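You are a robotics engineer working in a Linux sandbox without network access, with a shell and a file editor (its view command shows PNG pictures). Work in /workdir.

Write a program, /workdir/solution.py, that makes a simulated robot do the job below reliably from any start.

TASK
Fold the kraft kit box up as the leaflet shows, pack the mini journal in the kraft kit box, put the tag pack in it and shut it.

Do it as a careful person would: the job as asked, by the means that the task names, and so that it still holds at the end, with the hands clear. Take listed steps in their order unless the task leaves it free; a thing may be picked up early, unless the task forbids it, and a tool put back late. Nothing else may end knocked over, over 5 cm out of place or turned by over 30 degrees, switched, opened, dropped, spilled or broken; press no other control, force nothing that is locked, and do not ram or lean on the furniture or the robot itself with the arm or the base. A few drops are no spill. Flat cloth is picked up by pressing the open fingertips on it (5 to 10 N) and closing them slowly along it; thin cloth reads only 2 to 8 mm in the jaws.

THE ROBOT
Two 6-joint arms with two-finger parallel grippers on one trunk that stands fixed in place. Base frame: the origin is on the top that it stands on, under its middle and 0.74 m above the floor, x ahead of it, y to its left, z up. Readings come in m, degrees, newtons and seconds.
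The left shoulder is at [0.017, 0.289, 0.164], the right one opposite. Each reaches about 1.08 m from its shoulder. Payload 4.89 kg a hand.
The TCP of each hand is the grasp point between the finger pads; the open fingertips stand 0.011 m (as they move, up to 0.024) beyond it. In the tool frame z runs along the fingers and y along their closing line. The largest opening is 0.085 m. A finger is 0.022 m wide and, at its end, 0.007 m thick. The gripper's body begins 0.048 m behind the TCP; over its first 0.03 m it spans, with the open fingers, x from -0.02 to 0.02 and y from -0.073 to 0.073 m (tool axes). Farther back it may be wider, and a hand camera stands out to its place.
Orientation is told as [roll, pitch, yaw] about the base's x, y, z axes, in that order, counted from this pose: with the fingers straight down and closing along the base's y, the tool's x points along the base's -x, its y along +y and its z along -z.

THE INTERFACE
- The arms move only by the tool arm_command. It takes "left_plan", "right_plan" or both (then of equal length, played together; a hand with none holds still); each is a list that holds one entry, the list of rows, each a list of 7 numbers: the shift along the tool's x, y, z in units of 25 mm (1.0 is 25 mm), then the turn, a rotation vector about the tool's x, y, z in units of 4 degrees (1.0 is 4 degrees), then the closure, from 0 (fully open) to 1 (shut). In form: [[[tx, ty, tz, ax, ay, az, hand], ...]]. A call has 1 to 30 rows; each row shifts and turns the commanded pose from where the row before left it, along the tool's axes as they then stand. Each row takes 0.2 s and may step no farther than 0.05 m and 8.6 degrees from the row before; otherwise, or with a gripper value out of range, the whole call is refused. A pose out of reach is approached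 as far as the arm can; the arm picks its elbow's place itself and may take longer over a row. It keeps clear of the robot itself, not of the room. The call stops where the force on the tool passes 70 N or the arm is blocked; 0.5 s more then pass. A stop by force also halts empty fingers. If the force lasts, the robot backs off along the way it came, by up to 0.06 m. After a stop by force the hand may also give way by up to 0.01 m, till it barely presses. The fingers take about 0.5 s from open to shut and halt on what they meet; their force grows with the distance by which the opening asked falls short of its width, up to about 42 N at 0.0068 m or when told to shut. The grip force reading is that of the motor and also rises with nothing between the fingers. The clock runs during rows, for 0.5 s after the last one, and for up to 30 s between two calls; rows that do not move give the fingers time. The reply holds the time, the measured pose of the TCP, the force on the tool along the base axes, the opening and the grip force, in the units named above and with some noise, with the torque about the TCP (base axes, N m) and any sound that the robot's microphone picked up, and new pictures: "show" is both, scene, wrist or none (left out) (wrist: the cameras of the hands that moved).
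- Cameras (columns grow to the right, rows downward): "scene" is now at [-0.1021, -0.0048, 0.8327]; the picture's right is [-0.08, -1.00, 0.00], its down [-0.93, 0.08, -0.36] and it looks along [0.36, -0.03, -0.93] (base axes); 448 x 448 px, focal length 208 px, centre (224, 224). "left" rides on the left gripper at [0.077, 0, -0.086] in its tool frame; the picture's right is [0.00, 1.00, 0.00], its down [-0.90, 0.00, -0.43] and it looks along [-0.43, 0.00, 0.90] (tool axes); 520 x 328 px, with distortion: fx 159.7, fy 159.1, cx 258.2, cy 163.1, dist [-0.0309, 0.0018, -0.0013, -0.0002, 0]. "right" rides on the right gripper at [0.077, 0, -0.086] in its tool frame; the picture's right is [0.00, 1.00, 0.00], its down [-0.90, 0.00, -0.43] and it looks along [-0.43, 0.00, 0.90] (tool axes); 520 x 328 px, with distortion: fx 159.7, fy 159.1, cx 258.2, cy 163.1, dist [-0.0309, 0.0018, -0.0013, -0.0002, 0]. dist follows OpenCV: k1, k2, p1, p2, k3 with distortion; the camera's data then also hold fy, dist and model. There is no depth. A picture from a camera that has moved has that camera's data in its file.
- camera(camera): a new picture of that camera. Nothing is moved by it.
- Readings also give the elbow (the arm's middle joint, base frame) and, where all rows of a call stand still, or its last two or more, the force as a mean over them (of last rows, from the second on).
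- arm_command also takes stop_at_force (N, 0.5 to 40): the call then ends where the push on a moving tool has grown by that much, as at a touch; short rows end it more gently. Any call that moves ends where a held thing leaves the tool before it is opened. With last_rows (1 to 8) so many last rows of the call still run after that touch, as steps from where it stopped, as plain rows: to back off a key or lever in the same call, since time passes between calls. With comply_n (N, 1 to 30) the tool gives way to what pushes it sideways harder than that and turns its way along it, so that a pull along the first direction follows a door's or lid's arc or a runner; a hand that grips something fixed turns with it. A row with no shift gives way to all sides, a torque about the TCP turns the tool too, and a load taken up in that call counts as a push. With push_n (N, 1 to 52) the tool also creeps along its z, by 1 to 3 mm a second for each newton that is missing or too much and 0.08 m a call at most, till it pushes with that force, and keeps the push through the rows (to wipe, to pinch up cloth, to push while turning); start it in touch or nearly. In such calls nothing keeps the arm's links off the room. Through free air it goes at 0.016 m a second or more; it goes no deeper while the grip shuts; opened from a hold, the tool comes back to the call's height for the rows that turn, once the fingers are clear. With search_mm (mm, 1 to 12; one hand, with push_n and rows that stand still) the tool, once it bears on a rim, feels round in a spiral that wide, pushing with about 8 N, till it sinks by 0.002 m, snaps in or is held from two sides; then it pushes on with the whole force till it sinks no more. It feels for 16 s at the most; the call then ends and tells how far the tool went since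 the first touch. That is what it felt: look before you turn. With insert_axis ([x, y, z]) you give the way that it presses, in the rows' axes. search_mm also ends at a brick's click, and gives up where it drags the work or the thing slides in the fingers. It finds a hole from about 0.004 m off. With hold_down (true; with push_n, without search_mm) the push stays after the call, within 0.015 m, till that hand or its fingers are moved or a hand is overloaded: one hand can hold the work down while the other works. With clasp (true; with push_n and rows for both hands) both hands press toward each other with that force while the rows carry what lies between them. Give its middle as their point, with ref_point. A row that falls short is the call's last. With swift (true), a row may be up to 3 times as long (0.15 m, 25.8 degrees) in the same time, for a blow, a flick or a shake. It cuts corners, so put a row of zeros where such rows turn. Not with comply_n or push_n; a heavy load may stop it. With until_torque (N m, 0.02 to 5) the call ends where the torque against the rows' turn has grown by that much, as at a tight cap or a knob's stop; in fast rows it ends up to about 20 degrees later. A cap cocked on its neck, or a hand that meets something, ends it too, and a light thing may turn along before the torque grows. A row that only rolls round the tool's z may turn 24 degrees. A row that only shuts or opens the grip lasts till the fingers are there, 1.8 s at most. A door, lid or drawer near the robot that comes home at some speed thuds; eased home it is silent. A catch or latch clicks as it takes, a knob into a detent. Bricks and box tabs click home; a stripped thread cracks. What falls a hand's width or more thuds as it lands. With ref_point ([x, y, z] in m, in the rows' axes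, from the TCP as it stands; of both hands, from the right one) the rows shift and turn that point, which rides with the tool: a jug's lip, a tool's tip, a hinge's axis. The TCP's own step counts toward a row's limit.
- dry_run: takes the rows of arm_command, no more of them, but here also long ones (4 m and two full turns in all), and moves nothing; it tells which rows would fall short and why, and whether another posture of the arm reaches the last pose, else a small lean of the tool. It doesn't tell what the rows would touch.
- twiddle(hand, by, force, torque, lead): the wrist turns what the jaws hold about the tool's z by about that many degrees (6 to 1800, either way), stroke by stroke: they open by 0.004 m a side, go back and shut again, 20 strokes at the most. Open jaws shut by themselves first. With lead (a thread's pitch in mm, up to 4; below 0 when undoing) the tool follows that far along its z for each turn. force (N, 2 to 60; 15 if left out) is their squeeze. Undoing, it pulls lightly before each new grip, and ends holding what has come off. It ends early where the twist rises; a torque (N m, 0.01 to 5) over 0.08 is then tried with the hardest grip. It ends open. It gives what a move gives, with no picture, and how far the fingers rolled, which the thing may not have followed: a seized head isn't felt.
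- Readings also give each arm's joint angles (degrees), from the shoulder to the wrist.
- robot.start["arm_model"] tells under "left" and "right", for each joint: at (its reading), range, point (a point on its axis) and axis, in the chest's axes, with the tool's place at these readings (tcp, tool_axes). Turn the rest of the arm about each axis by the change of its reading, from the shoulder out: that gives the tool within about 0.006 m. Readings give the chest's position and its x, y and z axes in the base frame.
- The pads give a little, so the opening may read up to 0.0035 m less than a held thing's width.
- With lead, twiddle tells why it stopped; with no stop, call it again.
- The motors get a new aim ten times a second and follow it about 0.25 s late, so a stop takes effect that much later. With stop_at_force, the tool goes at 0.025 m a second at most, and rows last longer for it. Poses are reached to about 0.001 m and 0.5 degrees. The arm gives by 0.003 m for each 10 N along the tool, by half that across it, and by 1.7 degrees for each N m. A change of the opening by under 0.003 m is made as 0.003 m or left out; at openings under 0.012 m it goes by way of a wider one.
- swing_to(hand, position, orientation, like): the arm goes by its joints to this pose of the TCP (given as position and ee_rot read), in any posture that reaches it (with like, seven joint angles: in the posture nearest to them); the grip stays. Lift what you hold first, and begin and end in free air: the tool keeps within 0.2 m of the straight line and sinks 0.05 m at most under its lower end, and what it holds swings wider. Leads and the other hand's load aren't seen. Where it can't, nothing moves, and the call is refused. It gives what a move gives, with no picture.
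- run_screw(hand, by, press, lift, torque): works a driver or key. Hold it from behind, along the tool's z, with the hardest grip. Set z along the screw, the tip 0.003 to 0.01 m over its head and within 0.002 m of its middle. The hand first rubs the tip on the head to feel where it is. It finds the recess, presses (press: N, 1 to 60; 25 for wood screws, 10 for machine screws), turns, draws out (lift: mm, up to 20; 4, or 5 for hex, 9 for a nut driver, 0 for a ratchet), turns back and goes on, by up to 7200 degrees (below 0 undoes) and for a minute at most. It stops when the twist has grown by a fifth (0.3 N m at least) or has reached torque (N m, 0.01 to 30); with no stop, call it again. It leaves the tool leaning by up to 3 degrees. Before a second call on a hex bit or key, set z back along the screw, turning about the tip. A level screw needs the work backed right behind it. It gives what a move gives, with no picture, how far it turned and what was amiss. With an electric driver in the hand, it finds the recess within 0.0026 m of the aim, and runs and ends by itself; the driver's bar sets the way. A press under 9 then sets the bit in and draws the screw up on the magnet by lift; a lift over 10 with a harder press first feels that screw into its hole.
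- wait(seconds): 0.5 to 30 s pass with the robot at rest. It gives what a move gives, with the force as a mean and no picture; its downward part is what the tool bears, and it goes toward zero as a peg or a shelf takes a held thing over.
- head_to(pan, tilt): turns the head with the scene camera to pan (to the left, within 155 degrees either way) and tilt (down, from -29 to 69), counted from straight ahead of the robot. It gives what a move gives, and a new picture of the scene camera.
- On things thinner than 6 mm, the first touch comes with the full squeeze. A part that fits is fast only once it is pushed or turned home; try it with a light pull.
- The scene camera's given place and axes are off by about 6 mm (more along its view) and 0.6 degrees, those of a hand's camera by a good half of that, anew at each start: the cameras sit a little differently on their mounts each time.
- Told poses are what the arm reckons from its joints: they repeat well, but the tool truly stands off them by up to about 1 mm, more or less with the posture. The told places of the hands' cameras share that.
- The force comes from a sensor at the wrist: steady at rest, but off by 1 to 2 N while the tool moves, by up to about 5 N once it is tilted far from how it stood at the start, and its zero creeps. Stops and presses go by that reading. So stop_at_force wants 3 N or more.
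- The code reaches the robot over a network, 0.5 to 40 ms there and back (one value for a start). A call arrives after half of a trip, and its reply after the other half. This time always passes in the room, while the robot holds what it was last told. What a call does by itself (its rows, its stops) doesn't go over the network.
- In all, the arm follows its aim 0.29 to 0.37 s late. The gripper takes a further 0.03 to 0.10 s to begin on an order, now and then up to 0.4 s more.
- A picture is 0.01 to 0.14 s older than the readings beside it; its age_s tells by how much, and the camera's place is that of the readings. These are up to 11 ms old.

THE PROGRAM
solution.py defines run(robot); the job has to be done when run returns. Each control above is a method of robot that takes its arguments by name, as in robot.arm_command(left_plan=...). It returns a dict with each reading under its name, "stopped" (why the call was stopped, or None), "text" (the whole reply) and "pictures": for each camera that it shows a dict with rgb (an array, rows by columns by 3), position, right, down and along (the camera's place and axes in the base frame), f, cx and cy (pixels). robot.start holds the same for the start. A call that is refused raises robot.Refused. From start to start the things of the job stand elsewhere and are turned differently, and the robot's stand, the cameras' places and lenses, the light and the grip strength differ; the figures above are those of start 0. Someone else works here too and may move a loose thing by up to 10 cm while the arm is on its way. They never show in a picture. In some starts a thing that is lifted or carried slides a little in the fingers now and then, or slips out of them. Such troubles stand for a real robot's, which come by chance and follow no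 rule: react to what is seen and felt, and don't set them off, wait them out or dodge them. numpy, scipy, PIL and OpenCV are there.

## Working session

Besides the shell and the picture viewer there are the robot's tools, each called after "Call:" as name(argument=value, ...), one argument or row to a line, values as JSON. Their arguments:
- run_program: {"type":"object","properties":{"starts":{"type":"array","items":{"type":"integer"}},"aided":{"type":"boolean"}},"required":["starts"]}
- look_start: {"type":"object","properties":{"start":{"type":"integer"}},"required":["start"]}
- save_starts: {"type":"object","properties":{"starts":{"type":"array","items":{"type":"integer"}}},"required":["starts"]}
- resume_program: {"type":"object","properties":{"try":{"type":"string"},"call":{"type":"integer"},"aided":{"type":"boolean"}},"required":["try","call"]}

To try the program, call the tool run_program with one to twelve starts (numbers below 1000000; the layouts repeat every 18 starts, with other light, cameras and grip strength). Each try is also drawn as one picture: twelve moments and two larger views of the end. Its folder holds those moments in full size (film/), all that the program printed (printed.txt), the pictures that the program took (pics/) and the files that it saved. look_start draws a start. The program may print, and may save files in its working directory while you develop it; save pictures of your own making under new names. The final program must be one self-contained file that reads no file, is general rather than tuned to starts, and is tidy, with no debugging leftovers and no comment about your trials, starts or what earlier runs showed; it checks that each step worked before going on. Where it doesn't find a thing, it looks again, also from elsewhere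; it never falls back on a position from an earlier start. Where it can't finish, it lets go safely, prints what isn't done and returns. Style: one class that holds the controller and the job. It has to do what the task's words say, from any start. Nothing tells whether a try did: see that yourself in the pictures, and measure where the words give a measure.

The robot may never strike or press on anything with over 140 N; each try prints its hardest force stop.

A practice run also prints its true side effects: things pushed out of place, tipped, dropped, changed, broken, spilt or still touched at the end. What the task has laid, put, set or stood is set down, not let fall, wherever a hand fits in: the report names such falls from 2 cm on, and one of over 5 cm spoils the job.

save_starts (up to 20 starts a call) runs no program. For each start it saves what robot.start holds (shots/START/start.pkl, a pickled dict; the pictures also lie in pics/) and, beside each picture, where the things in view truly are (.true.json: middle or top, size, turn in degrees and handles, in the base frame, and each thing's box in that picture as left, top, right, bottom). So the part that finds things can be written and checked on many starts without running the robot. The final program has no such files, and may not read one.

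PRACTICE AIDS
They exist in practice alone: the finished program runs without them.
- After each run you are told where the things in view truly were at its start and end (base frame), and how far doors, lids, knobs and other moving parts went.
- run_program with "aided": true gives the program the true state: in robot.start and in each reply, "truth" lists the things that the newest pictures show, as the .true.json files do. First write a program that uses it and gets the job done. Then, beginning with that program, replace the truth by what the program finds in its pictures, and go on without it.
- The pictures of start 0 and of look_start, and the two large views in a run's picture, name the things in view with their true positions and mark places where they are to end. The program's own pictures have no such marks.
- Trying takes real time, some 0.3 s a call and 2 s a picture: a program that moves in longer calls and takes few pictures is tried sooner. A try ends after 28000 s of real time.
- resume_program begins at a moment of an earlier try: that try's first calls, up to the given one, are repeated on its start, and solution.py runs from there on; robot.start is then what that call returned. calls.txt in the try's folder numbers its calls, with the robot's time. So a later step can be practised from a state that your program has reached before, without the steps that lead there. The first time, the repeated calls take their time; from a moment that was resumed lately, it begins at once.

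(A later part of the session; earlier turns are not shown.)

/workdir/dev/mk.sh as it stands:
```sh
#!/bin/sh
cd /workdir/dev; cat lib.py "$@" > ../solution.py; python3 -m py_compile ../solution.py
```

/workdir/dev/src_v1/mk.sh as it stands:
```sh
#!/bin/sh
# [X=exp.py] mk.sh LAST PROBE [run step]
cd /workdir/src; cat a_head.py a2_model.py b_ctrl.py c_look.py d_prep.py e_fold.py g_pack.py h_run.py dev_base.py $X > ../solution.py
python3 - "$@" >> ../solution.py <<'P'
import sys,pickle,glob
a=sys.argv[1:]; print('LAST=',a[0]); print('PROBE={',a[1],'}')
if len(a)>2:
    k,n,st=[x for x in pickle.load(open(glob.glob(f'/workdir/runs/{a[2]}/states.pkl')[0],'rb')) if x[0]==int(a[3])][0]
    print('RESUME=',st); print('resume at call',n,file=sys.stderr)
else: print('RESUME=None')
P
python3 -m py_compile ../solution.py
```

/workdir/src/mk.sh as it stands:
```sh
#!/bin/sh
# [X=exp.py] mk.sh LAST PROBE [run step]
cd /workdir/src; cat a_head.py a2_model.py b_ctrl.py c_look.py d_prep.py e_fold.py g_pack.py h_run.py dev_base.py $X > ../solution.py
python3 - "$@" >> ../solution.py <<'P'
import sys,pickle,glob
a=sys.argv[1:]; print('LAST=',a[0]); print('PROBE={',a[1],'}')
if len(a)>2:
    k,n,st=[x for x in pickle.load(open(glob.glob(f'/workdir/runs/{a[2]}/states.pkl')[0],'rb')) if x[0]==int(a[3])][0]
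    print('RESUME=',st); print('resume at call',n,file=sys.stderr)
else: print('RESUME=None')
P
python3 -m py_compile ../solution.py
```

```bash
cd /workdir/src && cat g_pack.py h_run.py dev_base.py; cat f2.py; cat vt.py
```

```text
    # ---------------------------------------------------------------- packing and shutting

    def pack(self, name):
        length, width, height = ITEM_SIZE[name]
        self.find_item(name)
        self.park(name)
        place = self.items[name]
        hand = "left" if place[1] > 0 else "right"
        self.travel(height=self.headroom(), **{OTHER[hand]: self.resting(OTHER[hand])})
        middle = wrist_roll_middle(hand, np.array([*place[:2], 0]), TOOL_DOWN)
        axes = tool_axes(middle + (place[2] - middle + 90) % 180 - 90)
        self.travel(**{hand: (np.array([*place[:2], 3.0]), axes, FULL_OPENING - 5)})
        self.grip(hand, width + 4)
        squeeze = width - 6
        if abs(self.grip(hand, squeeze) - width + 1) > 3:
            raise RuntimeError(f"the {name} is not between the fingers")

        def seat(z):
            return self.at(-5, ITEM_SEAT[name], z, tool_axes(180), squeeze)

        self.loaded = hand
        self.move(speed=90.0, **{hand: self.route(hand, seat(53), 53)})
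        self.trim(hand)
        self.move(guard=4.0, **{hand: [seat(12)]})
        self.move(speed=8.0, guard=4.0, **{hand: [seat(4)]})
        self.loaded = None
        self.grip(hand, width + 8)
        self.move(speed=80.0, **{hand: [self.raised(hand, 75)]})
        self.look_at_box()

    def shut(self):
        """Pushes the lid over with one fingertip, which then curls the flap in behind the front wall."""
        def finger(x, z, lean=0.0):  # by the rear edge of its tip
            return self.at(x + EDGE * cos(lean), 0, z - EDGE * sin(lean), tool_axes(0, lean))

        def on_flap(lid, flap, inward=0.0, lean=5.0):
            return finger(-69 + 128 * sin(lid) + 11 * sin(lid + flap) - 1.5 * cos(lid + flap) - inward,
                          41.5 + 128 * cos(lid) + 11 * cos(lid + flap) + 1.5 * sin(lid + flap), lean)

        def backstop(x, z, y=0.0):
            return self.at(x - EDGE, y, z, tool_axes(180))

        wall, lid = self.folds["back wall"], self.folds["back wall"] + self.folds["lid"]
        x, z = -69 - 39 * cos(wall) - 128 * cos(lid), 39 * sin(wall) + 128 * sin(lid)
        self.take_wall("left", 48, 27, 40)
        self.travel(height=self.headroom(), right=finger(x - 2 * EDGE - 12, z - 16))
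        arc = [finger(-69 - 2 * EDGE - 167 * cos(angle), 167 * sin(angle) - 20)
               for angle in (54, 65, 80, 90) if angle > bearing((-69 - x, z)) + 4]
        self.move(speed=90.0, right=arc + [finger(-70, 143), finger(-40, 139), finger(-5, 138)])
        self.move(speed=40.0, right=[finger(17, 137), on_flap(42.5, 60, lean=0)])
        self.grip("left", 30.0)
        self.move(left=[self.backed("left", 90), backstop(-40, 70, 150), backstop(-90, 70, 130), backstop(-90, 70), backstop(-90, 15)])
        self.move(speed=20.0, left=[backstop(-69.5, 15)])
        for pose in ((50, 70, 0), (58, 80, 1), (64, 92, 2), (70, 104, 3), (74, 106, 3), (78, 104, 3), (81, 102, 2.5)):
            self.move(speed=25.0, spin=15.0, right=[on_flap(*pose)])
        self.move(speed=20.0, right=[finger(56, 46.5, 5)] * 2)
        self.move(speed=10.0, right=[finger(60, 47, 5), finger(66, 48, 5)])
        self.move(speed=75.0, right=[finger(68, 85, 5), finger(25, 85)])
        self.move(speed=20.0, right=[finger(25, 41)])
        self.pause(5)
        self.move(speed=12.0, right=[finger(25, 52)])
        self.move(speed=40.0, right=[finger(25, 90)], left=[backstop(-90, 20)])

    # ---------------------------------------------------------------- the job

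    def fold(self, station, action, goal):
        """Makes a fold at its station, and checks that its creases stay near the angles of the goal."""
        self.bring_to(station)
        try:
            action()
        except (RuntimeError, self.robot.Refused):
            self.let_go()
            self.look_at_box(goal)
            raise
        self.look_at_box(goal)
        for name, angle in goal.items():
            if self.folds[name] < angle - 13:
                raise RuntimeError(f"the {name} stays at {self.folds[name]:.0f} degrees")

    def steps(self):
        def fold(station, action, *arguments, **goal):
            return partial(self.fold, station, partial(action, *arguments),
                           {name.replace("_", " "): angle for name, angle in goal.items()})

        return [
            ("find the things and make room for the folding", self.prepare),
            ("fold the sides up", fold(FRONT_STATION, self.fold_sides, left_side=85, right_side=85)),
            ("fold the right front ear in", fold(FRONT_STATION, self.fold_ear, "right", 1, right_front_ear=85, right_side=78)),
            ("fold the left front ear in", fold(FRONT_STATION, self.fold_ear, "left", 1, left_front_ear=85, left_side=78)),
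            ("set the sides upright", fold(FRONT_STATION, self.straighten_sides, left_side=86, right_side=86)),
            ("fold the front wall up", fold(FRONT_STATION, self.raise_front_wall, front_wall=52, wall_top=46, inner_wall=28)),
            ("lock the inner wall", fold(FRONT_STATION, self.roll_inner_wall, front_wall=89, wall_top=85, inner_wall=94)),
            ("fold the right back ear in", fold(BACK_STATION, self.fold_ear, "right", -1, right_back_ear=87, right_side=88)),
            ("fold the left back ear in", fold(BACK_STATION, self.fold_ear, "left", -1, left_back_ear=87, left_side=88)),
            ("fold the wings of the lid in", fold(BACK_STATION, self.crease_wings, left_wing=96, right_wing=96)),
            ("fold the back wall up and the flap in", fold(BACK_STATION, self.fold_back_wall_and_flap, back_wall=42, flap=56)),
            ("pack the mini journal", partial(self.pack, "mini journal")),
            ("put the tag pack in", partial(self.pack, "tag pack")),
            ("shut the box", fold(PACK_STATION, self.shut, back_wall=87, lid=92, flap=90)),
        ]

    def attempt(self, what, step):
        for _ in range(4):
            try:
                step()
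                return True
            except (RuntimeError, self.robot.Refused) as trouble:
                print(f"Trying to {what}: {trouble}.")
                with contextlib.suppress(RuntimeError, self.robot.Refused):
                    self.let_go()
        return False

    def do_job(self):
        steps = self.steps()
        while steps and self.attempt(*steps[0]):
            steps.pop(0)
        self.attempt("take the hands clear", lambda: self.travel(
            height=self.headroom(), **{hand: self.resting(hand) for hand in HANDS}))
        print("Not done: " + "; ".join(what for what, _ in steps) + "." if steps else "The box is folded, packed and shut.")


def run(robot):
    KitBoxPacker(robot).do_job()


import pickle,sys
SHORT={'right side':'S+','left side':'S-','right front ear':'E+','left front ear':'E-','front wall':'F','wall top':'T','inner wall':'I','right back ear':'e+','left back ear':'e-','back wall':'B','lid':'L','right lid wing':'W+','left lid wing':'W-','lid flap':'P'}
MINE={'left side':'S+','right side':'S-','left front ear':'E+','right front ear':'E-','front wall':'F','wall top':'T','inner wall':'I','left back ear':'e+','right back ear':'e-','back wall':'B','lid':'L','left wing':'W+','right wing':'W-','flap':'P'}
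def f3(v,n=1): return '['+' '.join(f'{x:.{n}f}' for x in v)+']'
PROBE=()
class Dev(KitBoxPacker):
    def __init__(s,robot):
        s.logf=open('log.txt','w'); s.vlog=open('moves.txt','w'); s.tr={}; s.now={}; s.shots=[]; s.n=0; s.states=[]; s.fits=[]
        outer=s
        class Count:
            def __getattr__(_,k):
                a=getattr(robot,k)
                if k not in('arm_command','wait','camera','head_to','swing_to'): return a
                def f(**kw):
                    outer.n+=1; r=a(**kw)
                    if k=='camera': outer.take(r)
                    return r
                return f
        super().__init__(Count()); s.take(robot.start)
    def log(s,*a): print(f"{s.reply['t']:.0f}s",*a,file=s.logf,flush=True); print('##',*a,file=s.vlog,flush=True)
    def take(s,r):
        s.now={t['name']:t for t in r.get('truth',[])}; s.tr.update(s.now)
    def true_box(s):
        t=s.tr['kraft kit box']; ys=[t['yaw']-90]
        for q in s.now.values():
            off={'front wall':90,'back wall':-90,'lid':-90,'lid flap':-90,'left side':180,'right side':0}.get(q['name'][14:])
            if off is not None and 'axis' in q: ys.append(ys[0]+wrap(bearing(q['axis'])+off-ys[0]))
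        return np.array([t['centre'][0]*1000,t['centre'][1]*1000,wrap(np.mean(ys[1:] or ys))])
    def true_item(s,n):
        t=s.tr[n]; return np.array([t['centre'][0]*1000,t['centre'][1]*1000,wrap(t['yaw']+90)])
    def angles(s,only=None):
        a={n[14:]:t['now'] for n,t in s.tr.items() if 'now' in t}
        if only is None:
            seen=s.__dict__.setdefault('shown',{}); new={k:v for k,v in a.items() if abs(v-seen.get(k,0))>(8 if 'ear' in k else 2.5)}; seen.update(new)
            return ' '.join(f"{b}{new[k]:.0f}" for k,b in SHORT.items() if k in new)
        r=' '.join(f"{b}{a[k]:.0f}" for k,b in SHORT.items() if k in a and b[0] in only)
        if only=='FTI':
            A=np.cumsum([a.get(k,0) for k in('front wall','wall top','inner wall')]); r+=' tab'+f3([69+cos(A)@[39,7,40.4],1.5+sin(A)@[39,7,40.4]])
        return r
    def err(s,place=None):
        if 'kraft kit box' not in s.tr: return ''
        e=(s.box if place is None else place)-s.true_box(); return 'err'+f3([*(turn(-s.box[2])@[e[0],e[1],0])[:2],wrap(e[2])])
    def look(s,*c):
        v=super().look(*c); tag=sys._getframe(1).f_code.co_name
        s.shots.append(dict(tag=tag,step=s.step,pics=[(x.camera,x.picture) for x in v],truth=dict(s.tr),box=s.box,folds=dict(s.folds),mount=dict(s.mount_errors),t=s.reply['t']))
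        return v
    def fit_box(s,views,place,shape,loose=()):
        r=super().fit_box(views,place,shape,loose); s.shots[-1].update(goal=loose,box=place); s.fits.append(r); return r
    def look_at_box(s,goal=None):
        before=s.box.copy(); s.fits=[]
        try: return super().look_at_box(goal)
        finally: s.log(f' look',*[f'{f[0]:.2f}' for f in s.fits if f[1] is s.box],*[f'{MINE[n]}{s.folds[n]:.0f}' for n in goal or()],'moved',f3(s.box-before,0),s.err(),s.angles())
    def find_box(s,*a,**k):
        s.fits=[]; super().find_box(*a,**k); s.log(f' find_box {max(f[0] for f in s.fits):.2f}',f3(s.box,0),s.err())
    def note(s,r):
        super().note(r)
        if 'click' in r['text'] and 'row' not in sys._getframe(1).f_locals and sys._getframe(1).f_code.co_name=='pause': s.log(' click in pause')
    def attempt(s,what,step):
        def logged():
            try: step()
            except Exception as e: s.log('FAIL',repr(e)[:200]); raise
        return super().attempt(what,logged)
    def calibrate(s):
        super().calibrate(); s.log(' calib',f3(s.mount_errors['left']),f3(s.mount_errors['right']),s.err())
    def spot_item(s,name,views):
        r=super().spot_item(name,views)
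        if r and name in s.tr: e=s.items[name]-s.true_item(name); s.log(' ',name,f3(s.items[name],0),'err',f3([e[0],e[1],(e[2]+90)%180-90],0))
        else: s.log(' ',name,r and f3(s.items[name],0))
        return r
    def move(s,*a,**k):
        try: return super().move(*a,**k)
        finally:
            f=sys._getframe(1); names=[]
            while f: names.append(f.f_code.co_name); f=f.f_back
            names=[n for n in names if n not in('<lambda>','move')]
            name=names[0] if names[0] not in('travel','grip','descend','hold_bend') else next(n for n in names if n not in('travel','grip','descend','hold_bend'))+'.'+names[0]
            r=s.reply; t=f"{name} {r['t']:.0f}s"; B=turn(-s.box[2]) if s.box is not None else np.eye(3); O=np.array([*s.box[:2],0]) if s.box is not None else np.zeros(3)
            for h in HANDS:
                F=B@r.get(h+'_mean force',r[h+'_wrist_force'])
                if h in k:
                    p,R,w=s.measured(h); e=B@(p-s.aim[h][0])
                    t+=f" |{h[0].upper()} {f3(B@(p-O))}"+(f" e{f3(e)}" if np.linalg.norm(e)>1.2 else '')+(f" F{f3(F,0)}" if np.linalg.norm(F)>1.8 else '')+(f" w{w:.1f}" if .5<w<84 else '')
                elif np.linalg.norm(F)>5: t+=f" |{h[0]}F{f3(F,0)}"
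            x=[l[:170] for l in r['text'].split('\n') if not l.startswith(('t:','left_','right_','chest','head','left joints','right joints','pictures','truth')) and l!='stopped: None']
            if name in PROBE and s.tr:
                s.robot.camera(camera='scene'); s.robot.camera(camera=next(h for h in HANDS if h in k)); t+=' -> '+s.angles(PROBE[name])+' '+s.err()
            if x: s.log(' !!',t,*x)
            else: print(t,file=s.vlog,flush=True)
    def state(s): return {k:getattr(s,k) for k in('box','folds','items','mount_errors','calibrated','aim')}
    def dump(s): pickle.dump(s.shots,open('shots.pkl','wb')); pickle.dump(s.states,open('states.pkl','wb'))
def run(robot):
    s=Dev(robot); first=0
    if RESUME: first,st=pickle.loads(RESUME); s.__dict__.update(st)
    try:
        for k,(what,step) in list(enumerate(s.steps()))[first:LAST+1]:
            s.step=k; s.states.append((k,s.n,pickle.dumps((k,s.state())))); s.log(f'[{k}] call {s.n}',what)
            if not s.attempt(what,step): s.log('GAVE UP'); break
        else: s.log('DONE',s.angles('SEFTIeBLWP'))
    finally: s.states.append((99,s.n,pickle.dumps((s.step+1,s.state())))); s.dump()
import os,json; os.chdir('/tmp'); import sys; sys.path[:0]=['/workdir','/workdir/src']
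exec(open('/workdir/src/f1.py').read().split("for k in map")[0])
import itertools
for st in eval(sys.argv[1]):
    r=fake.Fake(2); d=D(r); d.box=np.array(st,float); d.calibrated=True; S.PACK_STATION=st
    for n in d.folds: d.folds[n]=88
    d.folds.update({'back wall':42,'lid':0,'flap':56}); d.items={'mini journal':np.array([305,-275,20.]),'tag pack':np.array([305,275,70.])}
    d.travel(height=250.,**{h:d.resting(h) for h in S.HANDS}); r.worst={}
    for w,s in d.steps()[11:]: s()
    print(st); r.report()
import pickle,numpy as np,cv2,sys,glob
from PIL import Image
sys.path[:0]=['/workdir','/workdir/src']
def shots(run): return pickle.load(open(glob.glob(f'/workdir/runs/{run}/shots.pkl')[0],'rb'))
def rz(a): a=np.radians(a); return np.array([[np.cos(a),-np.sin(a),0],[np.sin(a),np.cos(a),0],[0,0,1]])
def proj(c,P):
    d=np.asarray(P)/1000-c['position']; z=d@c['along']; x=d@c['right']/z; y=d@c['down']/z
    if 'dist' in c:
        k1,k2,p1,p2,k3=c['dist']; r2=x*x+y*y; s=1+k1*r2+k2*r2*r2+k3*r2**3
        x,y=x*s+2*p1*x*y+p2*(r2+2*x*x),y*s+p1*(r2+2*y*y)+2*p2*x*y
    u=np.stack([c['cx']+c['f']*x,c['cy']+c.get('fy',c['f'])*y],-1); u[z<0.005]=-1e4
    return u
def rect(c,box,xr,yr,res,z=3):
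    X,Y=np.meshgrid(np.arange(*xr,res),np.arange(yr[1],yr[0],-res))
    u=proj(c,np.stack([X,Y,0*X+z],-1)@rz(box[2]).T+(box[0],box[1],0)).astype(np.float32)
    return cv2.remap(c['rgb'],u[...,0],u[...,1],cv2.INTER_CUBIC)
def tbox(tr):
    now={t['name']:t for t in tr}; t=now['kraft kit box']; ys=[t['yaw']-90]
    for q in tr:
        off={'front wall':90,'wall top':90,'inner wall':90,'back wall':-90,'lid':-90,'lid flap':-90,'left side':180,'right side':0}.get(q['name'][14:])
        if off is not None and 'axis' in q: ys.append(ys[0]+(np.degrees(np.arctan2(q['axis'][1],q['axis'][0]))+off-ys[0]+180)%360-180)
    return np.array([t['centre'][0]*1000,t['centre'][1]*1000,np.mean(ys[1:] or ys)])
def grid(ims,n,name='/workdir/z.png'):
    ims=list(ims)+[ims[0]*0]*(-len(ims)%n); Image.fromarray(np.vstack([np.hstack(ims[i:i+n]) for i in range(0,len(ims),n)])).save(name)
```

```bash
cd /workdir/src && cat f1.py fake.py; python3 f2.py "[(310,-70,-32),(300,-65,-32),(295,-60,-32),(300,-40,-25)]"; ls ../runs | tail -20; ls ../start0 ../start0/pics
```

```text
import os,json; os.chdir('/tmp'); import sys; sys.path[:0]=['/workdir','/workdir/src']
import fake, solution as S, numpy as np
class D(S.KitBoxPacker):
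    def look(s,*c): return [None]
    def spot_item(s,name,views):
        if name not in s.items: s.items[name]=S.Dev.true_item(s,name)
        else: h='left' if s.items[name][1]>0 else 'right'; s.items[name][:2]=s.parking_spot(h)
        return True
    def find_box(s,shapes=None,views=None):
        if s.box is None: s.box=S.Dev.true_box(s)
        else: next(s.overviews())
    def nudge_blank(s): super().nudge_blank(); print('   nudge',np.round(s.box))
    def fit_box(s,views,guess,shape,loose=()): return 1,s.box,shape
    def pause(s,t): super().pause(t); s.clicks+=2
    def width(s,h):
        w=super().width(h); n=[f.f_code.co_name for f in(sys._getframe(1),sys._getframe(2))]
        if 'measured' in n: return w
        return 9 if 'take_wall' in n or 'roll_inner_wall' in n else w+5 if 'pack' in n else 3
S.fit_outline=lambda v,f,g,*a:(np.array(g),1)
S.card_covered=lambda *a:0
for k in map(int,sys.argv[2:]):
    r=fake.Fake(k); d=D(r); d.tr=d.now={t['name']:t for t in sum([json.load(open(f'/workdir/shots/{k}/pics/000_{c}.true.json'))['things'] for c in('left','right','scene')],[])}
    print(k)
    try:
        for w,st in d.steps()[:int(sys.argv[1])+1]: st()
    except RuntimeError as e: print('ERR',e)
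    r.report()
"""offline kinematic stand-in: joint limits and rough clearances"""
import sys,pickle,numpy as np
from scipy.spatial.transform import Rotation as Rot
R0=np.diag([-1.,1,-1]); Z=np.array([0,0,1.])
def unit(v): return v/np.linalg.norm(v)
def arm(h,p,R):
    M=np.diag([1,1 if h=='left' else -1,1.]); p=M@p; z=M@R[:,2]; x=M@R[:,0]
    W=p-0.242*z; b=np.array([.06,.42,.164]); dv=W-b; rr=np.hypot(*dv[:2])
    ph=np.arctan2(dv[1],dv[0])+np.arcsin(min(1,.134/rr)); er=np.array([np.cos(ph),np.sin(ph),0]); el=np.cross(Z,er)
    a6=unit(np.cross(z,el)); w1=W-.1*a6-b; r,hz=w1@er,w1[2]
    c=np.clip((r*r+hz*hz-.425**2-.392**2)/(2*.425*.392),-1,1)
    q4=np.arccos(c); q2=np.arctan2(r,hz)-np.arctan2(.392*np.sin(q4),.425+.392*c)
    q5=(np.degrees(q2+q4+np.arctan2(a6[2],a6@er))+66)%360-66
    q6=np.degrees(np.arctan2(np.cross(-el,z)@a6,-el@z))
    q7=np.degrees(np.arctan2(np.cross(-a6,x)@-z,-a6@x))
    W1=W-.1*a6; E=b+.425*(np.sin(q2)*er+np.cos(q2)*Z); F=b+r*er+hz*Z
    caps={'fing':(p+.02*z,p-.03*z,.015),'body':(p-.07*z,p-.14*z,.042),'cam':(p+.07*x-.086*z,p+.07*x-.11*z,.025),'w3':(p-.16*z,W-.02*z,.045),'w2':(W,W1,.045),'w1':(W1-.02*el,F,.048),'fore':(F,E,.045)}
    return np.array([-np.degrees(ph),np.degrees(q2),np.degrees(q4),q5,q6,q7]),rr,{k:(M@a,M@c_,r_) for k,(a,c_,r_) in caps.items()}
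T=np.linspace(0,1,9)[:,None]
def gap(a,b):
    A=a[0]+T*(a[1]-a[0]); d=b[1]-b[0]; t=np.clip((A-b[0])@d/(d@d),0,1)[:,None]
    return np.linalg.norm(A-b[0]-t*d,axis=1).min()-a[2]-b[2]
MAST=(np.array([0,0,0.]),np.array([-.02,0,.8]),.04)
class Fake:
    class Refused(Exception): pass
    def __init__(s,start,verbose=False):
        s.start=pickle.load(open(f'/workdir/shots/{start}/start.pkl','rb')); s.r=dict(s.start); s.r['text']=''; s.r['stopped']=None; s.verbose=verbose
        s.pose={h:(np.array(s.r[h+'_position']),Rot.from_euler('xyz',s.r[h+'_ee_rot'],degrees=True).as_matrix()@R0) for h in('left','right')}
        s.q={h:arm(h,*s.pose[h])[0] for h in s.pose}; s.worst={}
    def who(s):
        f=sys._getframe(2); n=[]
        while f: 
            if f.f_code.co_name not in('move','travel','grip','both','run','<module>','arm_command','<lambda>','attempt','fold','hold_base'): n.append(f.f_code.co_name)
            f=f.f_back
        return '.'.join(n[:2][::-1])
    def note(s,k,v,info=''):
        w=s.worst.setdefault(s.name,{})
        if k not in w or v<w[k][0]: w[k]=(v,info)
    def arm_command(s,left_plan=None,right_plan=None,**kw):
        plans={h:p[0] for h,p in(('left',left_plan),('right',right_plan)) if p}; s.name=s.who()
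        assert len({len(p) for p in plans.values()})==1
        for i in range(len(next(iter(plans.values())))):
            for h,p in plans.items():
                row=np.array(p[i]); assert np.linalg.norm(row[:3])<=2.0 and np.linalg.norm(row[3:6])<=2.15,(s.name,row)
                P,R=s.pose[h]; s.pose[h]=(P+R@row[:3]*.025,R@Rot.from_rotvec(np.radians(4*row[3:6])).as_matrix()); s.r[h+'_width']=.085*(1-row[6])
            A={h:arm(h,*s.pose[h]) for h in s.pose}
            for h in plans:
                q,rr,caps=A[h]; s.note('roll',175-abs(q[5]) if abs(q[5]-s.q[h][5])<90 else -99,h[0]); s.q[h]=q
                s.note('foot',rr*1000-262,h[0]); s.note('elbow',164-q[2],h[0]); s.note('q6',min(q[4],170-q[4]),h[0])
                for k,c in caps.items(): s.note('mast',gap(c,MAST)*1000,h[0]+k)
            for k,c in A['left'][2].items():
                for k2,c2 in A['right'][2].items():
                    if np.linalg.norm(c[0]-c2[0])<.5: s.note('arms',gap(c,c2)*1000,k+'/'+k2)
            s.r['t']+=.2
        s.r['t']+=.5
        for h in plans: s.r[h+'_position']=s.pose[h][0].tolist(); s.r[h+'_ee_rot']=Rot.from_matrix(s.pose[h][1]@R0.T).as_euler('xyz',degrees=True).tolist()
        return dict(s.r)
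    def wait(s,seconds): s.r['t']+=seconds; return dict(s.r)
    def camera(s,camera): return dict(s.r)
    def report(s,lim=dict(roll=12,foot=8,elbow=3,mast=25,arms=15,q6=15)):
        for n,w in s.worst.items():
            b=[f'{k}={v:.0f}({i})' for k,(v,i) in w.items() if v<lim[k]]
            if b: print('  ',n,*b)
        print('  t=%.0f'%s.r['t'])
(310, -70, -32)
   shut mast=-3(rw1) arms=5(w3/w1)
  t=119
(300, -65, -32)
   shut mast=-12(rw1) arms=7(w3/w1)
  t=119
(295, -60, -32)
   shut mast=-17(rw1) arms=8(w3/w1)
  t=119
(300, -40, -25)
   shut mast=-21(rw1) arms=0(w3/w1)
   look_at_box arms=13(w2/w1)
  t=119
033_start1
033_start11
033_start13
033_start14
033_start15
033_start4
034_start1
035_start0
035_start1
035_start13
036_start0
036_start1
036_start2
037_start2
038_start2
039_start2
040_start2
041_start2
042_start2
043_start2
../start0:
pics

../start0/pics:
000_left.json
000_left.png
000_right.json
000_right.png
000_scene.json
000_scene.png
```

View /workdir/start0/pics/000_scene.png

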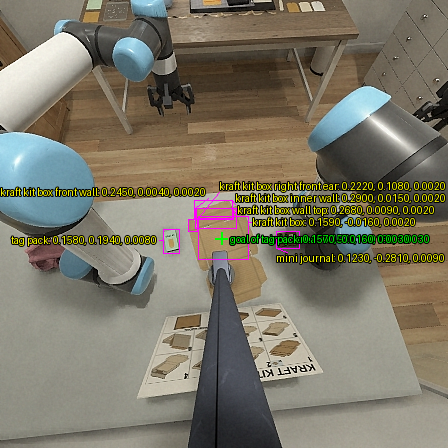

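Call:
run_program(
  starts=[2,0,5],
  aided=true,
)

```text
start 2: the program ran to its end; ended at 417 s after 236 calls; force stops 0; side effects: none; picture: runs/044_start2/film.png
truly, at the start (base frame, m): kraft kit box middle [0.195, 0.011, 0.002], turned 102.0 degrees; mini journal middle [0.194, -0.279, 0.009], turned 28.0 degrees; kraft kit box inside top [0.194, 0.011, 0.003], turned 102.0 degrees; tag pack middle [0.209, 0.187, 0.008], turned -54.0 degrees; kraft kit box inner wall middle [0.326, 0.04, 0.002], turned to 0.0 degrees (shut 90.0, open 0.0); kraft kit box wall top middle [0.305, 0.035, 0.002], turned to -0.0 degrees (shut 90.0, open 0.0); kraft kit box front wall middle [0.282, 0.03, 0.002], turned to -0.0 degrees (shut 90.0, open 0.0); kraft kit box right front ear middle [0.261, 0.134, 0.002], turned to 0.0 degrees (shut 90.0, open 0.0)
truly, at the end (base frame, m): kraft kit box middle [0.215, 0.023, 0.002], turned 55.0 degrees; mini journal middle [0.301, -0.272, 0.009], turned 14.0 degrees; kraft kit box inside top [0.213, 0.024, 0.003], turned 55.0 degrees; tag pack middle [0.306, 0.276, 0.008], turned -27.0 degrees; kraft kit box left side middle [0.164, -0.05, 0.021], turned to 82.3 degrees (shut 90.0, open 0.0); kraft kit box right side middle [0.265, 0.095, 0.021], turned to 85.8 degrees (shut 90.0, open 0.0); kraft kit box left front ear middle [0.233, -0.07, 0.024], turned to 83.6 degrees (shut 90.0, open 0.0); kraft kit box inner wall middle [0.282, -0.024, 0.054], turned to 15.1 degrees (shut 90.0, open 0.0); kraft kit box right front ear middle [0.307, 0.036, 0.023], turned to 83.6 degrees (shut 90.0, open 0.0); kraft kit box left back ear middle [0.091, 0.001, 0.021], turned to -0.4 degrees (shut 90.0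, open 0.0); kraft kit box right back ear middle [0.195, 0.148, 0.021], turned to -9.3 degrees (shut 90.0, open 0.0); kraft kit box front wall middle [0.282, -0.024, 0.016], turned to 49.0 degrees (shut 90.0, open 0.0); kraft kit box back wall middle [0.142, 0.074, 0.002], turned to 0.0 degrees (shut 90.0, open 0.0); kraft kit box left lid wing middle [0.016, 0.044, 0.002], turned to 0.1 degrees (shut 90.0, open 0.0); kraft kit box right lid wing middle [0.127, 0.202, 0.002], turned to 0.1 degrees (shut 90.0, open 0.0); kraft kit box lid middle [0.074, 0.122, 0.002], turned to -0.0 degrees (shut 90.0, open 0.0)
truly, parts that move: kraft kit box inner wall turns from 90 (shut) to 0 (open) degrees: 0 at the start, -0.3 to 32.5 on the way, 15.1 at the end; kraft kit box wall top turns from 90 (shut) to 0 (open) degrees: -0 at the start, -0.2 to 99.4 on the way, 58.2 at the end; kraft kit box front wall turns from 90 (shut) to 0 (open) degrees: -0 at the start, -0 to 90.8 on the way, 49 at the end; kraft kit box right front ear turns from 90 (shut) to 0 (open) degrees: 0 at the start, -24.7 to 145.8 on the way, 83.6 at the end; kraft kit box left side turns from 90 (shut) to 0 (open) degrees: 0 at the start, 0 to 140.7 on the way, 82.3 at the end; kraft kit box right side turns from 90 (shut) to 0 (open) degrees: 0 at the start, 0 to 146.8 on the way, 85.8 at the end; kraft kit box left front ear turns from 90 (shut) to 0 (open) degrees: 0 at the start, -9.5 to 144.6 on the way, 83.6 at the end; kraft kit box left back ear turns from 90 (shut) to 0 (open) degrees: 0 at the start, -9.8 to 0.2 on the way, -0.4 at the end
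Trying to fold the front wall up: the inner wall stays at 11 degrees.
Trying to fold the front wall up: the inner wall stays at 11 degrees.
Trying to fold the front wall up: the inner wall stays at 12 degrees.
Trying to fold the front wall up: the inner wall stays at 10 degrees.

start 0: the program ran to its end; ended at 439 s after 239 calls; force stops 0; side effects: none; picture: runs/044_start0/film.png
truly, at the start (base frame, m): kraft kit box middle [0.159, -0.016, 0.002], turned 103.0 degrees; mini journal middle [0.123, -0.281, 0.009], turned -177.0 degrees; kraft kit box inside top [0.157, -0.016, 0.003], turned 103.0 degrees; tag pack middle [0.158, 0.194, 0.008], turned 100.0 degrees; kraft kit box inner wall middle [0.29, 0.015, 0.002], turned to 0.0 degrees (shut 90.0, open 0.0); kraft kit box wall top middle [0.268, 0.009, 0.002], turned to -0.0 degrees (shut 90.0, open 0.0); kraft kit box front wall middle [0.245, 0.004, 0.002], turned to -0.0 degrees (shut 90.0, open 0.0); kraft kit box right front ear middle [0.222, 0.108, 0.002], turned to 0.0 degrees (shut 90.0, open 0.0)
truly, at the end (base frame, m): kraft kit box middle [0.219, 0.02, 0.002], turned 54.0 degrees; mini journal middle [0.304, -0.273, 0.009], turned 146.0 degrees; kraft kit box inside top [0.217, 0.021, 0.003], turned 54.0 degrees; tag pack middle [0.307, 0.279, 0.008], turned 137.0 degrees; kraft kit box right side middle [0.27, 0.092, 0.021], turned to 86.4 degrees (shut 90.0, open 0.0); kraft kit box left side middle [0.166, -0.052, 0.021], turned to 82.0 degrees (shut 90.0, open 0.0); kraft kit box inner wall middle [0.283, -0.026, 0.054], turned to 17.4 degrees (shut 90.0, open 0.0); kraft kit box right front ear middle [0.311, 0.032, 0.022], turned to 84.0 degrees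 (shut 90.0, open 0.0); kraft kit box left front ear middle [0.236, -0.073, 0.024], turned to 83.1 degrees (shut 90.0, open 0.0); kraft kit box right back ear middle [0.201, 0.146, 0.021], turned to -10.7 degrees (shut 90.0, open 0.0); kraft kit box left back ear middle [0.095, -0.001, 0.021], turned to -0.4 degrees (shut 90.0, open 0.0); kraft kit box front wall middle [0.284, -0.027, 0.017], turned to 52.0 degrees (shut 90.0, open 0.0); kraft kit box back wall middle [0.147, 0.072, 0.002], turned to 0.0 degrees (shut 90.0, open 0.0); kraft kit box right lid wing middle [0.133, 0.201, 0.002], turned to 0.1 degrees (shut 90.0, open 0.0); kraft kit box left lid wing middle [0.02, 0.044, 0.002], turned to 0.1 degrees (shut 90.0, open 0.0); kraft kit box lid middle [0.079, 0.121, 0.002], turned to -0.0 degrees (shut 90.0, open 0.0)
truly, parts that move: kraft kit box inner wall turns from 90 (shut) to 0 (open) degrees: 0 at the start, -0.2 to 36.1 on the way, 17.4 at the end; kraft kit box wall top turns from 90 (shut) to 0 (open) degrees: -0 at the start, -0.2 to 99.7 on the way, 58.7 at the end; kraft kit box front wall turns from 90 (shut) to 0 (open) degrees: -0 at the start, -0 to 90.8 on the way, 52 at the end; kraft kit box right front ear turns from 90 (shut) to 0 (open) degrees: 0 at the start, -27.2 to 145.3 on the way, 84 at the end; kraft kit box left front ear turns from 90 (shut) to 0 (open) degrees: 0 at the start, -8.2 to 143.8 on the way, 83.1 at the end; kraft kit box left side turns from 90 (shut) to 0 (open) degrees: 0 at the start, 0 to 140.1 on the way, 82 at the end; kraft kit box right side turns from 90 (shut) to 0 (open) degrees: 0 at the start, 0 to 147.7 on the way, 86.4 at the end; kraft kit box left back ear turns from 90 (shut) to 0 (open) degrees: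 0 at the start, -8.5 to 0.1 on the way, -0.4 at the end
Trying to fold the front wall up: the inner wall stays at 10 degrees.
Trying to fold the front wall up: the front wall stays at 36 degrees.
Trying to fold the front wall up: the inner wall stays at 10 degrees.
Trying to fold the front wall up: the inner wall stays at 13 degrees.

start 5: the program ran to its end; ended at 432 s after 237 calls; force stops 0; side effects: none; picture: runs/044_start5/film.png
truly, at the start (base frame, m): kraft kit box middle [0.182, -0.083, 0.002], turned 81.0 degrees; mini journal middle [0.188, -0.261, 0.009], turned -142.0 degrees; kraft kit box inside top [0.18, -0.083, 0.003], turned 81.0 degrees; tag pack middle [0.16, 0.242, 0.008], turned -107.0 degrees; kraft kit box right front ear middle [0.288, 0.007, 0.002], turned to 0.0 degrees (shut 90.0, open 0.0); kraft kit box inner wall middle [0.314, -0.105, 0.002], turned to 0.0 degrees (shut 90.0, open 0.0); kraft kit box wall top middle [0.292, -0.101, 0.002], turned to -0.0 degrees (shut 90.0, open 0.0); kraft kit box left front ear middle [0.254, -0.202, 0.002], turned to 0.0 degrees (shut 90.0, open 0.0); kraft kit box front wall middle [0.27, -0.097, 0.002], turned to -0.0 degrees (shut 90.0, open 0.0)
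truly, at the end (base frame, m): kraft kit box middle [0.214, 0.02, 0.002], turned 55.0 degrees; mini journal middle [0.309, -0.273, 0.009], turned -168.0 degrees; kraft kit box inside top [0.213, 0.021, 0.003], turned 55.0 degrees; tag pack middle [0.3, 0.271, 0.008], turned -80.0 degrees; kraft kit box right side middle [0.265, 0.092, 0.021], turned to 85.6 degrees (shut 90.0, open 0.0); kraft kit box left side middle [0.163, -0.053, 0.021], turned to 83.9 degrees (shut 90.0, open 0.0); kraft kit box inner wall middle [0.279, -0.026, 0.054], turned to 13.1 degrees (shut 90.0, open 0.0); kraft kit box right front ear middle [0.307, 0.032, 0.023], turned to 83.9 degrees (shut 90.0, open 0.0); kraft kit box left front ear middle [0.233, -0.072, 0.023], turned to 84.0 degrees (shut 90.0, open 0.0); kraft kit box right back ear middle [0.196, 0.145, 0.021], turned to -8.8 degrees (shut 90.0, open 0.0); kraft kit box left back ear middle [0.091, -0.003, 0.021], turned to -2.6 degrees (shut 90.0, open 0.0); kraft kit box front wall middle [0.281, -0.027, 0.017], turned to 52.0 degrees (shut 90.0, open 0.0); kraft kit box back wall middle [0.142, 0.071, 0.002], turned to 0.0 degrees (shut 90.0, open 0.0); kraft kit box right lid wing middle [0.127, 0.199, 0.002], turned to 0.0 degrees (shut 90.0, open 0.0); kraft kit box left lid wing middle [0.016, 0.042, 0.002], turned to 0.1 degrees (shut 90.0, open 0.0); kraft kit box lid middle [0.074, 0.119, 0.002], turned to -0.0 degrees (shut 90.0, open 0.0)
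truly, parts that move: kraft kit box right front ear turns from 90 (shut) to 0 (open) degrees: 0 at the start, -23.6 to 145.7 on the way, 83.9 at the end; kraft kit box inner wall turns from 90 (shut) to 0 (open) degrees: 0 at the start, 0 to 29.5 on the way, 13.1 at the end; kraft kit box wall top turns from 90 (shut) to 0 (open) degrees: -0 at the start, -0.1 to 101.6 on the way, 59.4 at the end; kraft kit box left front ear turns from 90 (shut) to 0 (open) degrees: 0 at the start, -15.3 to 145.1 on the way, 84 at the end; kraft kit box front wall turns from 90 (shut) to 0 (open) degrees: -0 at the start, -0 to 90.9 on the way, 52 at the end; kraft kit box left side turns from 90 (shut) to 0 (open) degrees: 0 at the start, 0 to 143.3 on the way, 83.9 at the end; kraft kit box right side turns from 90 (shut) to 0 (open) degrees: 0 at the start, 0 to 146.5 on the way, 85.6 at the end; kraft kit box left back ear turns from 90 (shut) to 0 (open) degrees: 0 at the start, -16 to 0 on the way, -2.6 at the end
Trying to fold the front wall up: the inner wall stays at 9 degrees.
Trying to fold the front wall up: the inner wall stays at 9 degrees.
Trying to fold the front wall up: the front wall stays at 36 degrees.
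Trying to fold the front wall up: the inner wall stays at 10 degrees.
```

```bash
cd /workdir && cat runs/044_start2/log.txt | cut -c1-200; awk '/\[5\] call/{f=1} f' runs/044_start2/moves.txt | head -24 | cut -c1-220; grep -n "raise_front\|roll_inner" -A14 dev/src_v1/e_fold.py | sed -n 1,50p | cut -c1-190
```

```text
0s [0] call 0 find the things and make room for the folding
5s   mini journal [196 -282 -63] err [2 -3 -1]
5s   tag pack [207 186 36] err [-2 -1 -0]
5s  find_box 0.62 [195 10 12] err[0.3 -0.8 0.1]
24s   mini journal [302 -269 -76] err [1 3 0]
42s   tag pack [306 278 62] err [0 2 -1]
66s  find_box 0.54 [210 20 -35] err[0.4 -0.3 0.2]
110s  calib [0.2 3.3 -9.4 -0.4 0.1 0.1] [2.6 -1.2 -0.2 0.1 -0.2 0.2] err[-0.9 0.0 -0.4]
110s [1] call 58 fold the sides up
140s  look 0.72 S+86 S-83 moved [1 2 -0] err[-0.9 0.1 -0.1] S+86 S-82 E+-9 e+-9
140s [2] call 69 fold the right front ear in
165s  look 0.71 E-83 S-77 moved [0 0 0] err[-0.8 0.3 -0.1] S-76 E-84
165s [3] call 80 fold the left front ear in
189s  look 0.77 E+83 S+77 moved [0 0 -0] err[-0.2 -0.0 -0.1] S+78 E+84
189s [4] call 91 set the sides upright
202s  look 0.76 S+86 S-84 moved [-0 0 0] err[-0.6 0.1 -0.3] S+86 S-82
202s [5] call 100 fold the front wall up
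251s  look 0.82 F48 T64 I11 moved [0 -0 -0] err[-0.9 -0.4 -0.1] F52 T57 I14
251s FAIL RuntimeError('the inner wall stays at 11 degrees')
306s  look 0.82 F49 T64 I11 moved [1 -0 0] err[-0.6 -0.2 -0.5] 
306s FAIL RuntimeError('the inner wall stays at 11 degrees')
359s  look 0.78 F41 T69 I12 moved [1 -0 0] err[-0.2 -0.3 -0.4] F46
359s FAIL RuntimeError('the inner wall stays at 12 degrees')
413s  look 0.81 F44 T68 I10 moved [0 0 -0] err[-1.1 -0.3 -0.4] F49
413s FAIL RuntimeError('the inner wall stays at 10 degrees')
417s GAVE UP
## [5] call 100 fold the front wall up
hold_base.travel 204s |L [-34.8 44.7 55.5]
hold_base.descend 206s |L [-34.9 44.9 10.9]
hold_base 208s |L [-34.9 45.0 5.0] e[0.1 0.0 10.0] F[-8 -2 31]
lift_front_edge.travel 212s |lF[-7 -1 31] |R [176.5 -4.6 54.5] w27.1
lift_front_edge.descend 215s |lF[-7 -1 31] |R [176.7 -5.5 5.7] w27.1
lift_front_edge 216s |lF[-7 -1 31] |R [169.2 -4.5 1.3] F[1 -1 2] w27.1
lift_front_edge 218s |lF[-7 -1 31] |R [166.4 -4.0 1.4] e[2.8 1.0 1.1] F[10 -0 1] w26.8
lift_front_edge 219s |lF[-7 -1 31] |R [165.0 -4.8 7.5] e[2.6 0.2 0.0] F[11 0 1] w30.0
lift_front_edge 221s |lF[-7 -1 31] |R [165.9 -6.2 7.6] e[3.3 -1.2 0.1] F[14 -6 1] w28.1
lift_front_edge 224s |lF[-7 -0 31] |R [127.7 -4.7 53.3] F[4 -2 1] w27.6
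raise_front_wall 227s |lF[-7 -0 31] |R [64.5 -14.0 70.1] F[2 -1 -0] -> F84 T38 I6 tab[44.5 78.1] err[-0.6 0.1 0.2]
raise_front_wall 230s |lF[-7 -0 31] |R [56.0 -13.3 42.4] e[-1.0 1.7 5.4] F[0 -2 14] -> F87 T86 I8 tab[23.6 40.8] err[-1.4 -0.5 0.2]
raise_front_wall 237s |lF[-6 -0 30] |R [35.0 -13.8 26.7] e[-1.5 1.2 2.7] F[-1 -0 8] -> F91 T99 I30 tab[30.6 13.4] err[-1.4 -0.5 0.2]
raise_front_wall 243s |lF[-6 -0 30] |R [24.2 -14.1 94.4] e[-0.8 0.9 -0.6] -> F52 T57 I14 tab[68.4 72.6] err[-1.4 -0.5 0.2]
raise_front_wall 245s |L [-35.8 45.1 74.9] F[0 -1 -2] -> F52 T57 I14 tab[68.4 72.6] err[-1.4 -0.5 0.2]
look_at_box.travel 250s |L [-0.6 105.1 169.1] |R [-1.1 -104.2 169.8] e[-1.1 0.8 -0.2]
##  look 0.82 F48 T64 I11 moved [0 -0 -0] err[-0.9 -0.4 -0.1] F52 T57 I14
## FAIL RuntimeError('the inner wall stays at 11 degrees')
let_go 255s |L [-1.8 105.0 169.0] |R [-1.1 -104.3 169.8]
let_go 257s |L [-2.1 104.8 219.8] |R [-1.3 -104.2 219.8]
let_go 258s |L [-2.0 104.8 219.7] |R [-1.3 -104.2 219.6]
hold_base.travel 260s |L [-35.4 44.8 55.2]
hold_base.descend 262s |L [-34.7 45.2 12.1]
119:    def raise_front_wall(self):
120-        """Lifts the front wall, and bends its top back over the ears."""
121-        def finger(*spots):
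122-            return [self.at(x + EDGE, -15, z, tool_axes(0)) for x, z in spots]
123-
124-        self.travel(left=self.pin("left", -35, 45))
125-        self.move(speed=15.0, left=[self.pin("left", -35, 45, push=36)])
126-        self.lift_front_edge()
127-        self.move(speed=40.0, right=finger((94, 61), (76, 68), (68, 72), (54, 70), (54, 70)))
128-        self.move(speed=25.0, right=finger((41, 59), (29, 47), (22, 43), (22, 34), (24, 27), (25.5, 24)))
129-        if self.hold_bend(5, lambda: self.move(speed=75.0, right=finger((20, 36), (14, 50), (14, 95))), "right") < 2.5:
130-            raise RuntimeError("the front wall slipped from the finger")
131-
132:    def roll_inner_wall(self):
133-        """Pinches the inner wall down over the ears till its tabs are in their slots."""
134-        def jaws(rear_x, rear_z, front_x, front_z):
135-            lean = np.degrees(np.arctan2(rear_z - front_z, front_x - rear_x))
136-            return self.at((rear_x + front_x) / 2, -18, (rear_z + front_z) / 2, tool_axes(-90, lean, 0),
137-                           np.hypot(front_x - rear_x, front_z - rear_z))
138-
139-        self.travel(height=100.0, right=jaws(60, 130, 130, 82))
140-        self.move(speed=75.0, right=[jaws(42, 72, 111, 25)])
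141-        self.move(speed=40.0, right=[jaws(10, 70, 72, 27)] * 2)
142-        for tips in ((36, 45, 71.5, 24), (42, 30, 71.5, 22), (50, 14, 71.5, 14), (48, 9, 71.5, 9), (55, 10, 71, 10)):
143-            self.move(speed=20.0, spin=15.0, right=[jaws(*tips)] * 3)
144-        self.move(speed=80.0, left=[self.raised("left", 65), self.pin("left", 64, 55, level=56), self.pin("left", 64, 55, level=44)])
145-        self.move(speed=10.0, left=[self.pin("left", 64, 55, push=12, level=44)] * 3)
146-        for tips in ((58.5, 10, 71, 10), (62, 10, 70.5, 10), (65.6, 10, 65.7, 10)):
--
153:        self.raise_front_wall()
154:        self.roll_inner_wall()
155-        self.folds.update({"wall top": 86.0, "inner wall": 93.0, "left front ear": 90.0, "right front ear": 90.0})
156-        self.check_folds({"front wall": 89}, least=80)
157-
158-    def bring_to(self, station):
159-        for _ in range(3):
160-            if np.linalg.norm(self.box[:2] - station[:2]) < 8 and abs(wrap(self.box[2] - station[2])) < 3:
161-                return
162-            self.take_wall("right", 0, 18)
163-            self.slide_box(station, 0, 18)
164-            self.look_at_box()
165-        raise RuntimeError("the box could not be slid to its station")
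166-
167-    def crease_wings(self):
168-        self.fold_pair(-183, 112.9, lift=[(105, -1), (105, 0), (104, 5), (102.5, 10), (101, 15), (100.5, 18), (100.5, 18)],
```

```bash
cd /workdir/src && sed -i 's/front_wall=52, wall_top=46, inner_wall=28/front_wall=48, wall_top=60, inner_wall=13/' h_run.py && sh mk.sh 13 "'roll_inner_wall':'FTI','shut':'BLPW'" 044_start2 5
```

```text
resume at call 100
```

Call:
resume_program(
  try="044_start2",
  call=100,
  aided=true,
)

```text
start 2: the program ran to its end; ended at 504 s after 279 calls; force stops 0; side effects: none; picture: runs/045_start2/film.png
truly, at the start (base frame, m): kraft kit box middle [0.195, 0.011, 0.002], turned 102.0 degrees; mini journal middle [0.194, -0.279, 0.009], turned 28.0 degrees; kraft kit box inside top [0.194, 0.011, 0.003], turned 102.0 degrees; tag pack middle [0.209, 0.187, 0.008], turned -54.0 degrees; kraft kit box inner wall middle [0.326, 0.04, 0.002], turned to 0.0 degrees (shut 90.0, open 0.0); kraft kit box wall top middle [0.305, 0.035, 0.002], turned to -0.0 degrees (shut 90.0, open 0.0); kraft kit box front wall middle [0.282, 0.03, 0.002], turned to -0.0 degrees (shut 90.0, open 0.0); kraft kit box right front ear middle [0.261, 0.134, 0.002], turned to 0.0 degrees (shut 90.0, open 0.0)
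truly, at the end (base frame, m): kraft kit box middle [0.212, 0.023, 0.002], turned 52.0 degrees; mini journal middle [0.301, -0.272, 0.009], turned 14.0 degrees; kraft kit box inside top [0.211, 0.024, 0.003], turned 52.0 degrees; tag pack middle [0.306, 0.276, 0.008], turned -27.0 degrees; kraft kit box left side middle [0.159, -0.046, 0.021], turned to 88.7 degrees (shut 90.0, open 0.0); kraft kit box right side middle [0.265, 0.092, 0.021], turned to 88.7 degrees (shut 90.0, open 0.0); kraft kit box wall top middle [0.265, -0.017, 0.041], turned to 84.7 degrees (shut 90.0, open 0.0); kraft kit box right back ear middle [0.198, 0.148, 0.021], turned to -9.2 degrees (shut 90.0, open 0.0); kraft kit box left back ear middle [0.09, 0.007, 0.021], turned to -0.3 degrees (shut 90.0, open 0.0); kraft kit box inner wall middle [0.262, -0.015, 0.022], turned to 94.2 degrees (shut 90.0, open 0.0); kraft kit box front wall middle [0.267, -0.019, 0.021], turned to 89.2 degrees (shut 90.0, open 0.0); kraft kit box back wall middle [0.142, 0.077, 0.002], turned to -0.0 degrees (shut 90.0, open 0.0); kraft kit box right lid wing middle [0.132, 0.206, 0.002], turned to 0.1 degrees (shut 90.0, open 0.0); kraft kit box left lid wing middle [0.015, 0.053, 0.002], turned to 0.1 degrees (shut 90.0, open 0.0); kraft kit box lid middle [0.076, 0.128, 0.002], turned to 0.0 degrees (shut 90.0, open 0.0); kraft kit box lid flap middle [0.013, 0.176, 0.002], turned to -0.0 degrees (shut 90.0, open 0.0)
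truly, parts that move: kraft kit box inner wall turns from 90 (shut) to 0 (open) degrees: 0 at the start, -0.3 to 131.6 on the way, 94.2 at the end; kraft kit box wall top turns from 90 (shut) to 0 (open) degrees: -0 at the start, -0.2 to 98.7 on the way, 84.7 at the end; kraft kit box front wall turns from 90 (shut) to 0 (open) degrees: -0 at the start, -0 to 90.8 on the way, 89.2 at the end; kraft kit box right front ear turns from 90 (shut) to 0 (open) degrees: 0 at the start, -24.7 to 145.8 on the way, 89.6 at the end; kraft kit box left side turns from 90 (shut) to 0 (open) degrees: 0 at the start, 0 to 140.7 on the way, 88.7 at the end; kraft kit box right side turns from 90 (shut) to 0 (open) degrees: 0 at the start, 0 to 146.8 on the way, 88.7 at the end; kraft kit box left front ear turns from 90 (shut) to 0 (open) degrees: 0 at the start, -9.5 to 144.6 on the way, 89.5 at the end; kraft kit box left back ear turns from 90 (shut) to 0 (open) degrees: 0 at the start, -9.8 to 0.2 on the way, -0.3 at the end
Trying to lock the inner wall: the wall top stays at 71 degrees.
Trying to lock the inner wall: the tabs have not clicked home.
Trying to lock the inner wall: the tabs have not clicked home.
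Trying to lock the inner wall: the tabs have not clicked home.
```

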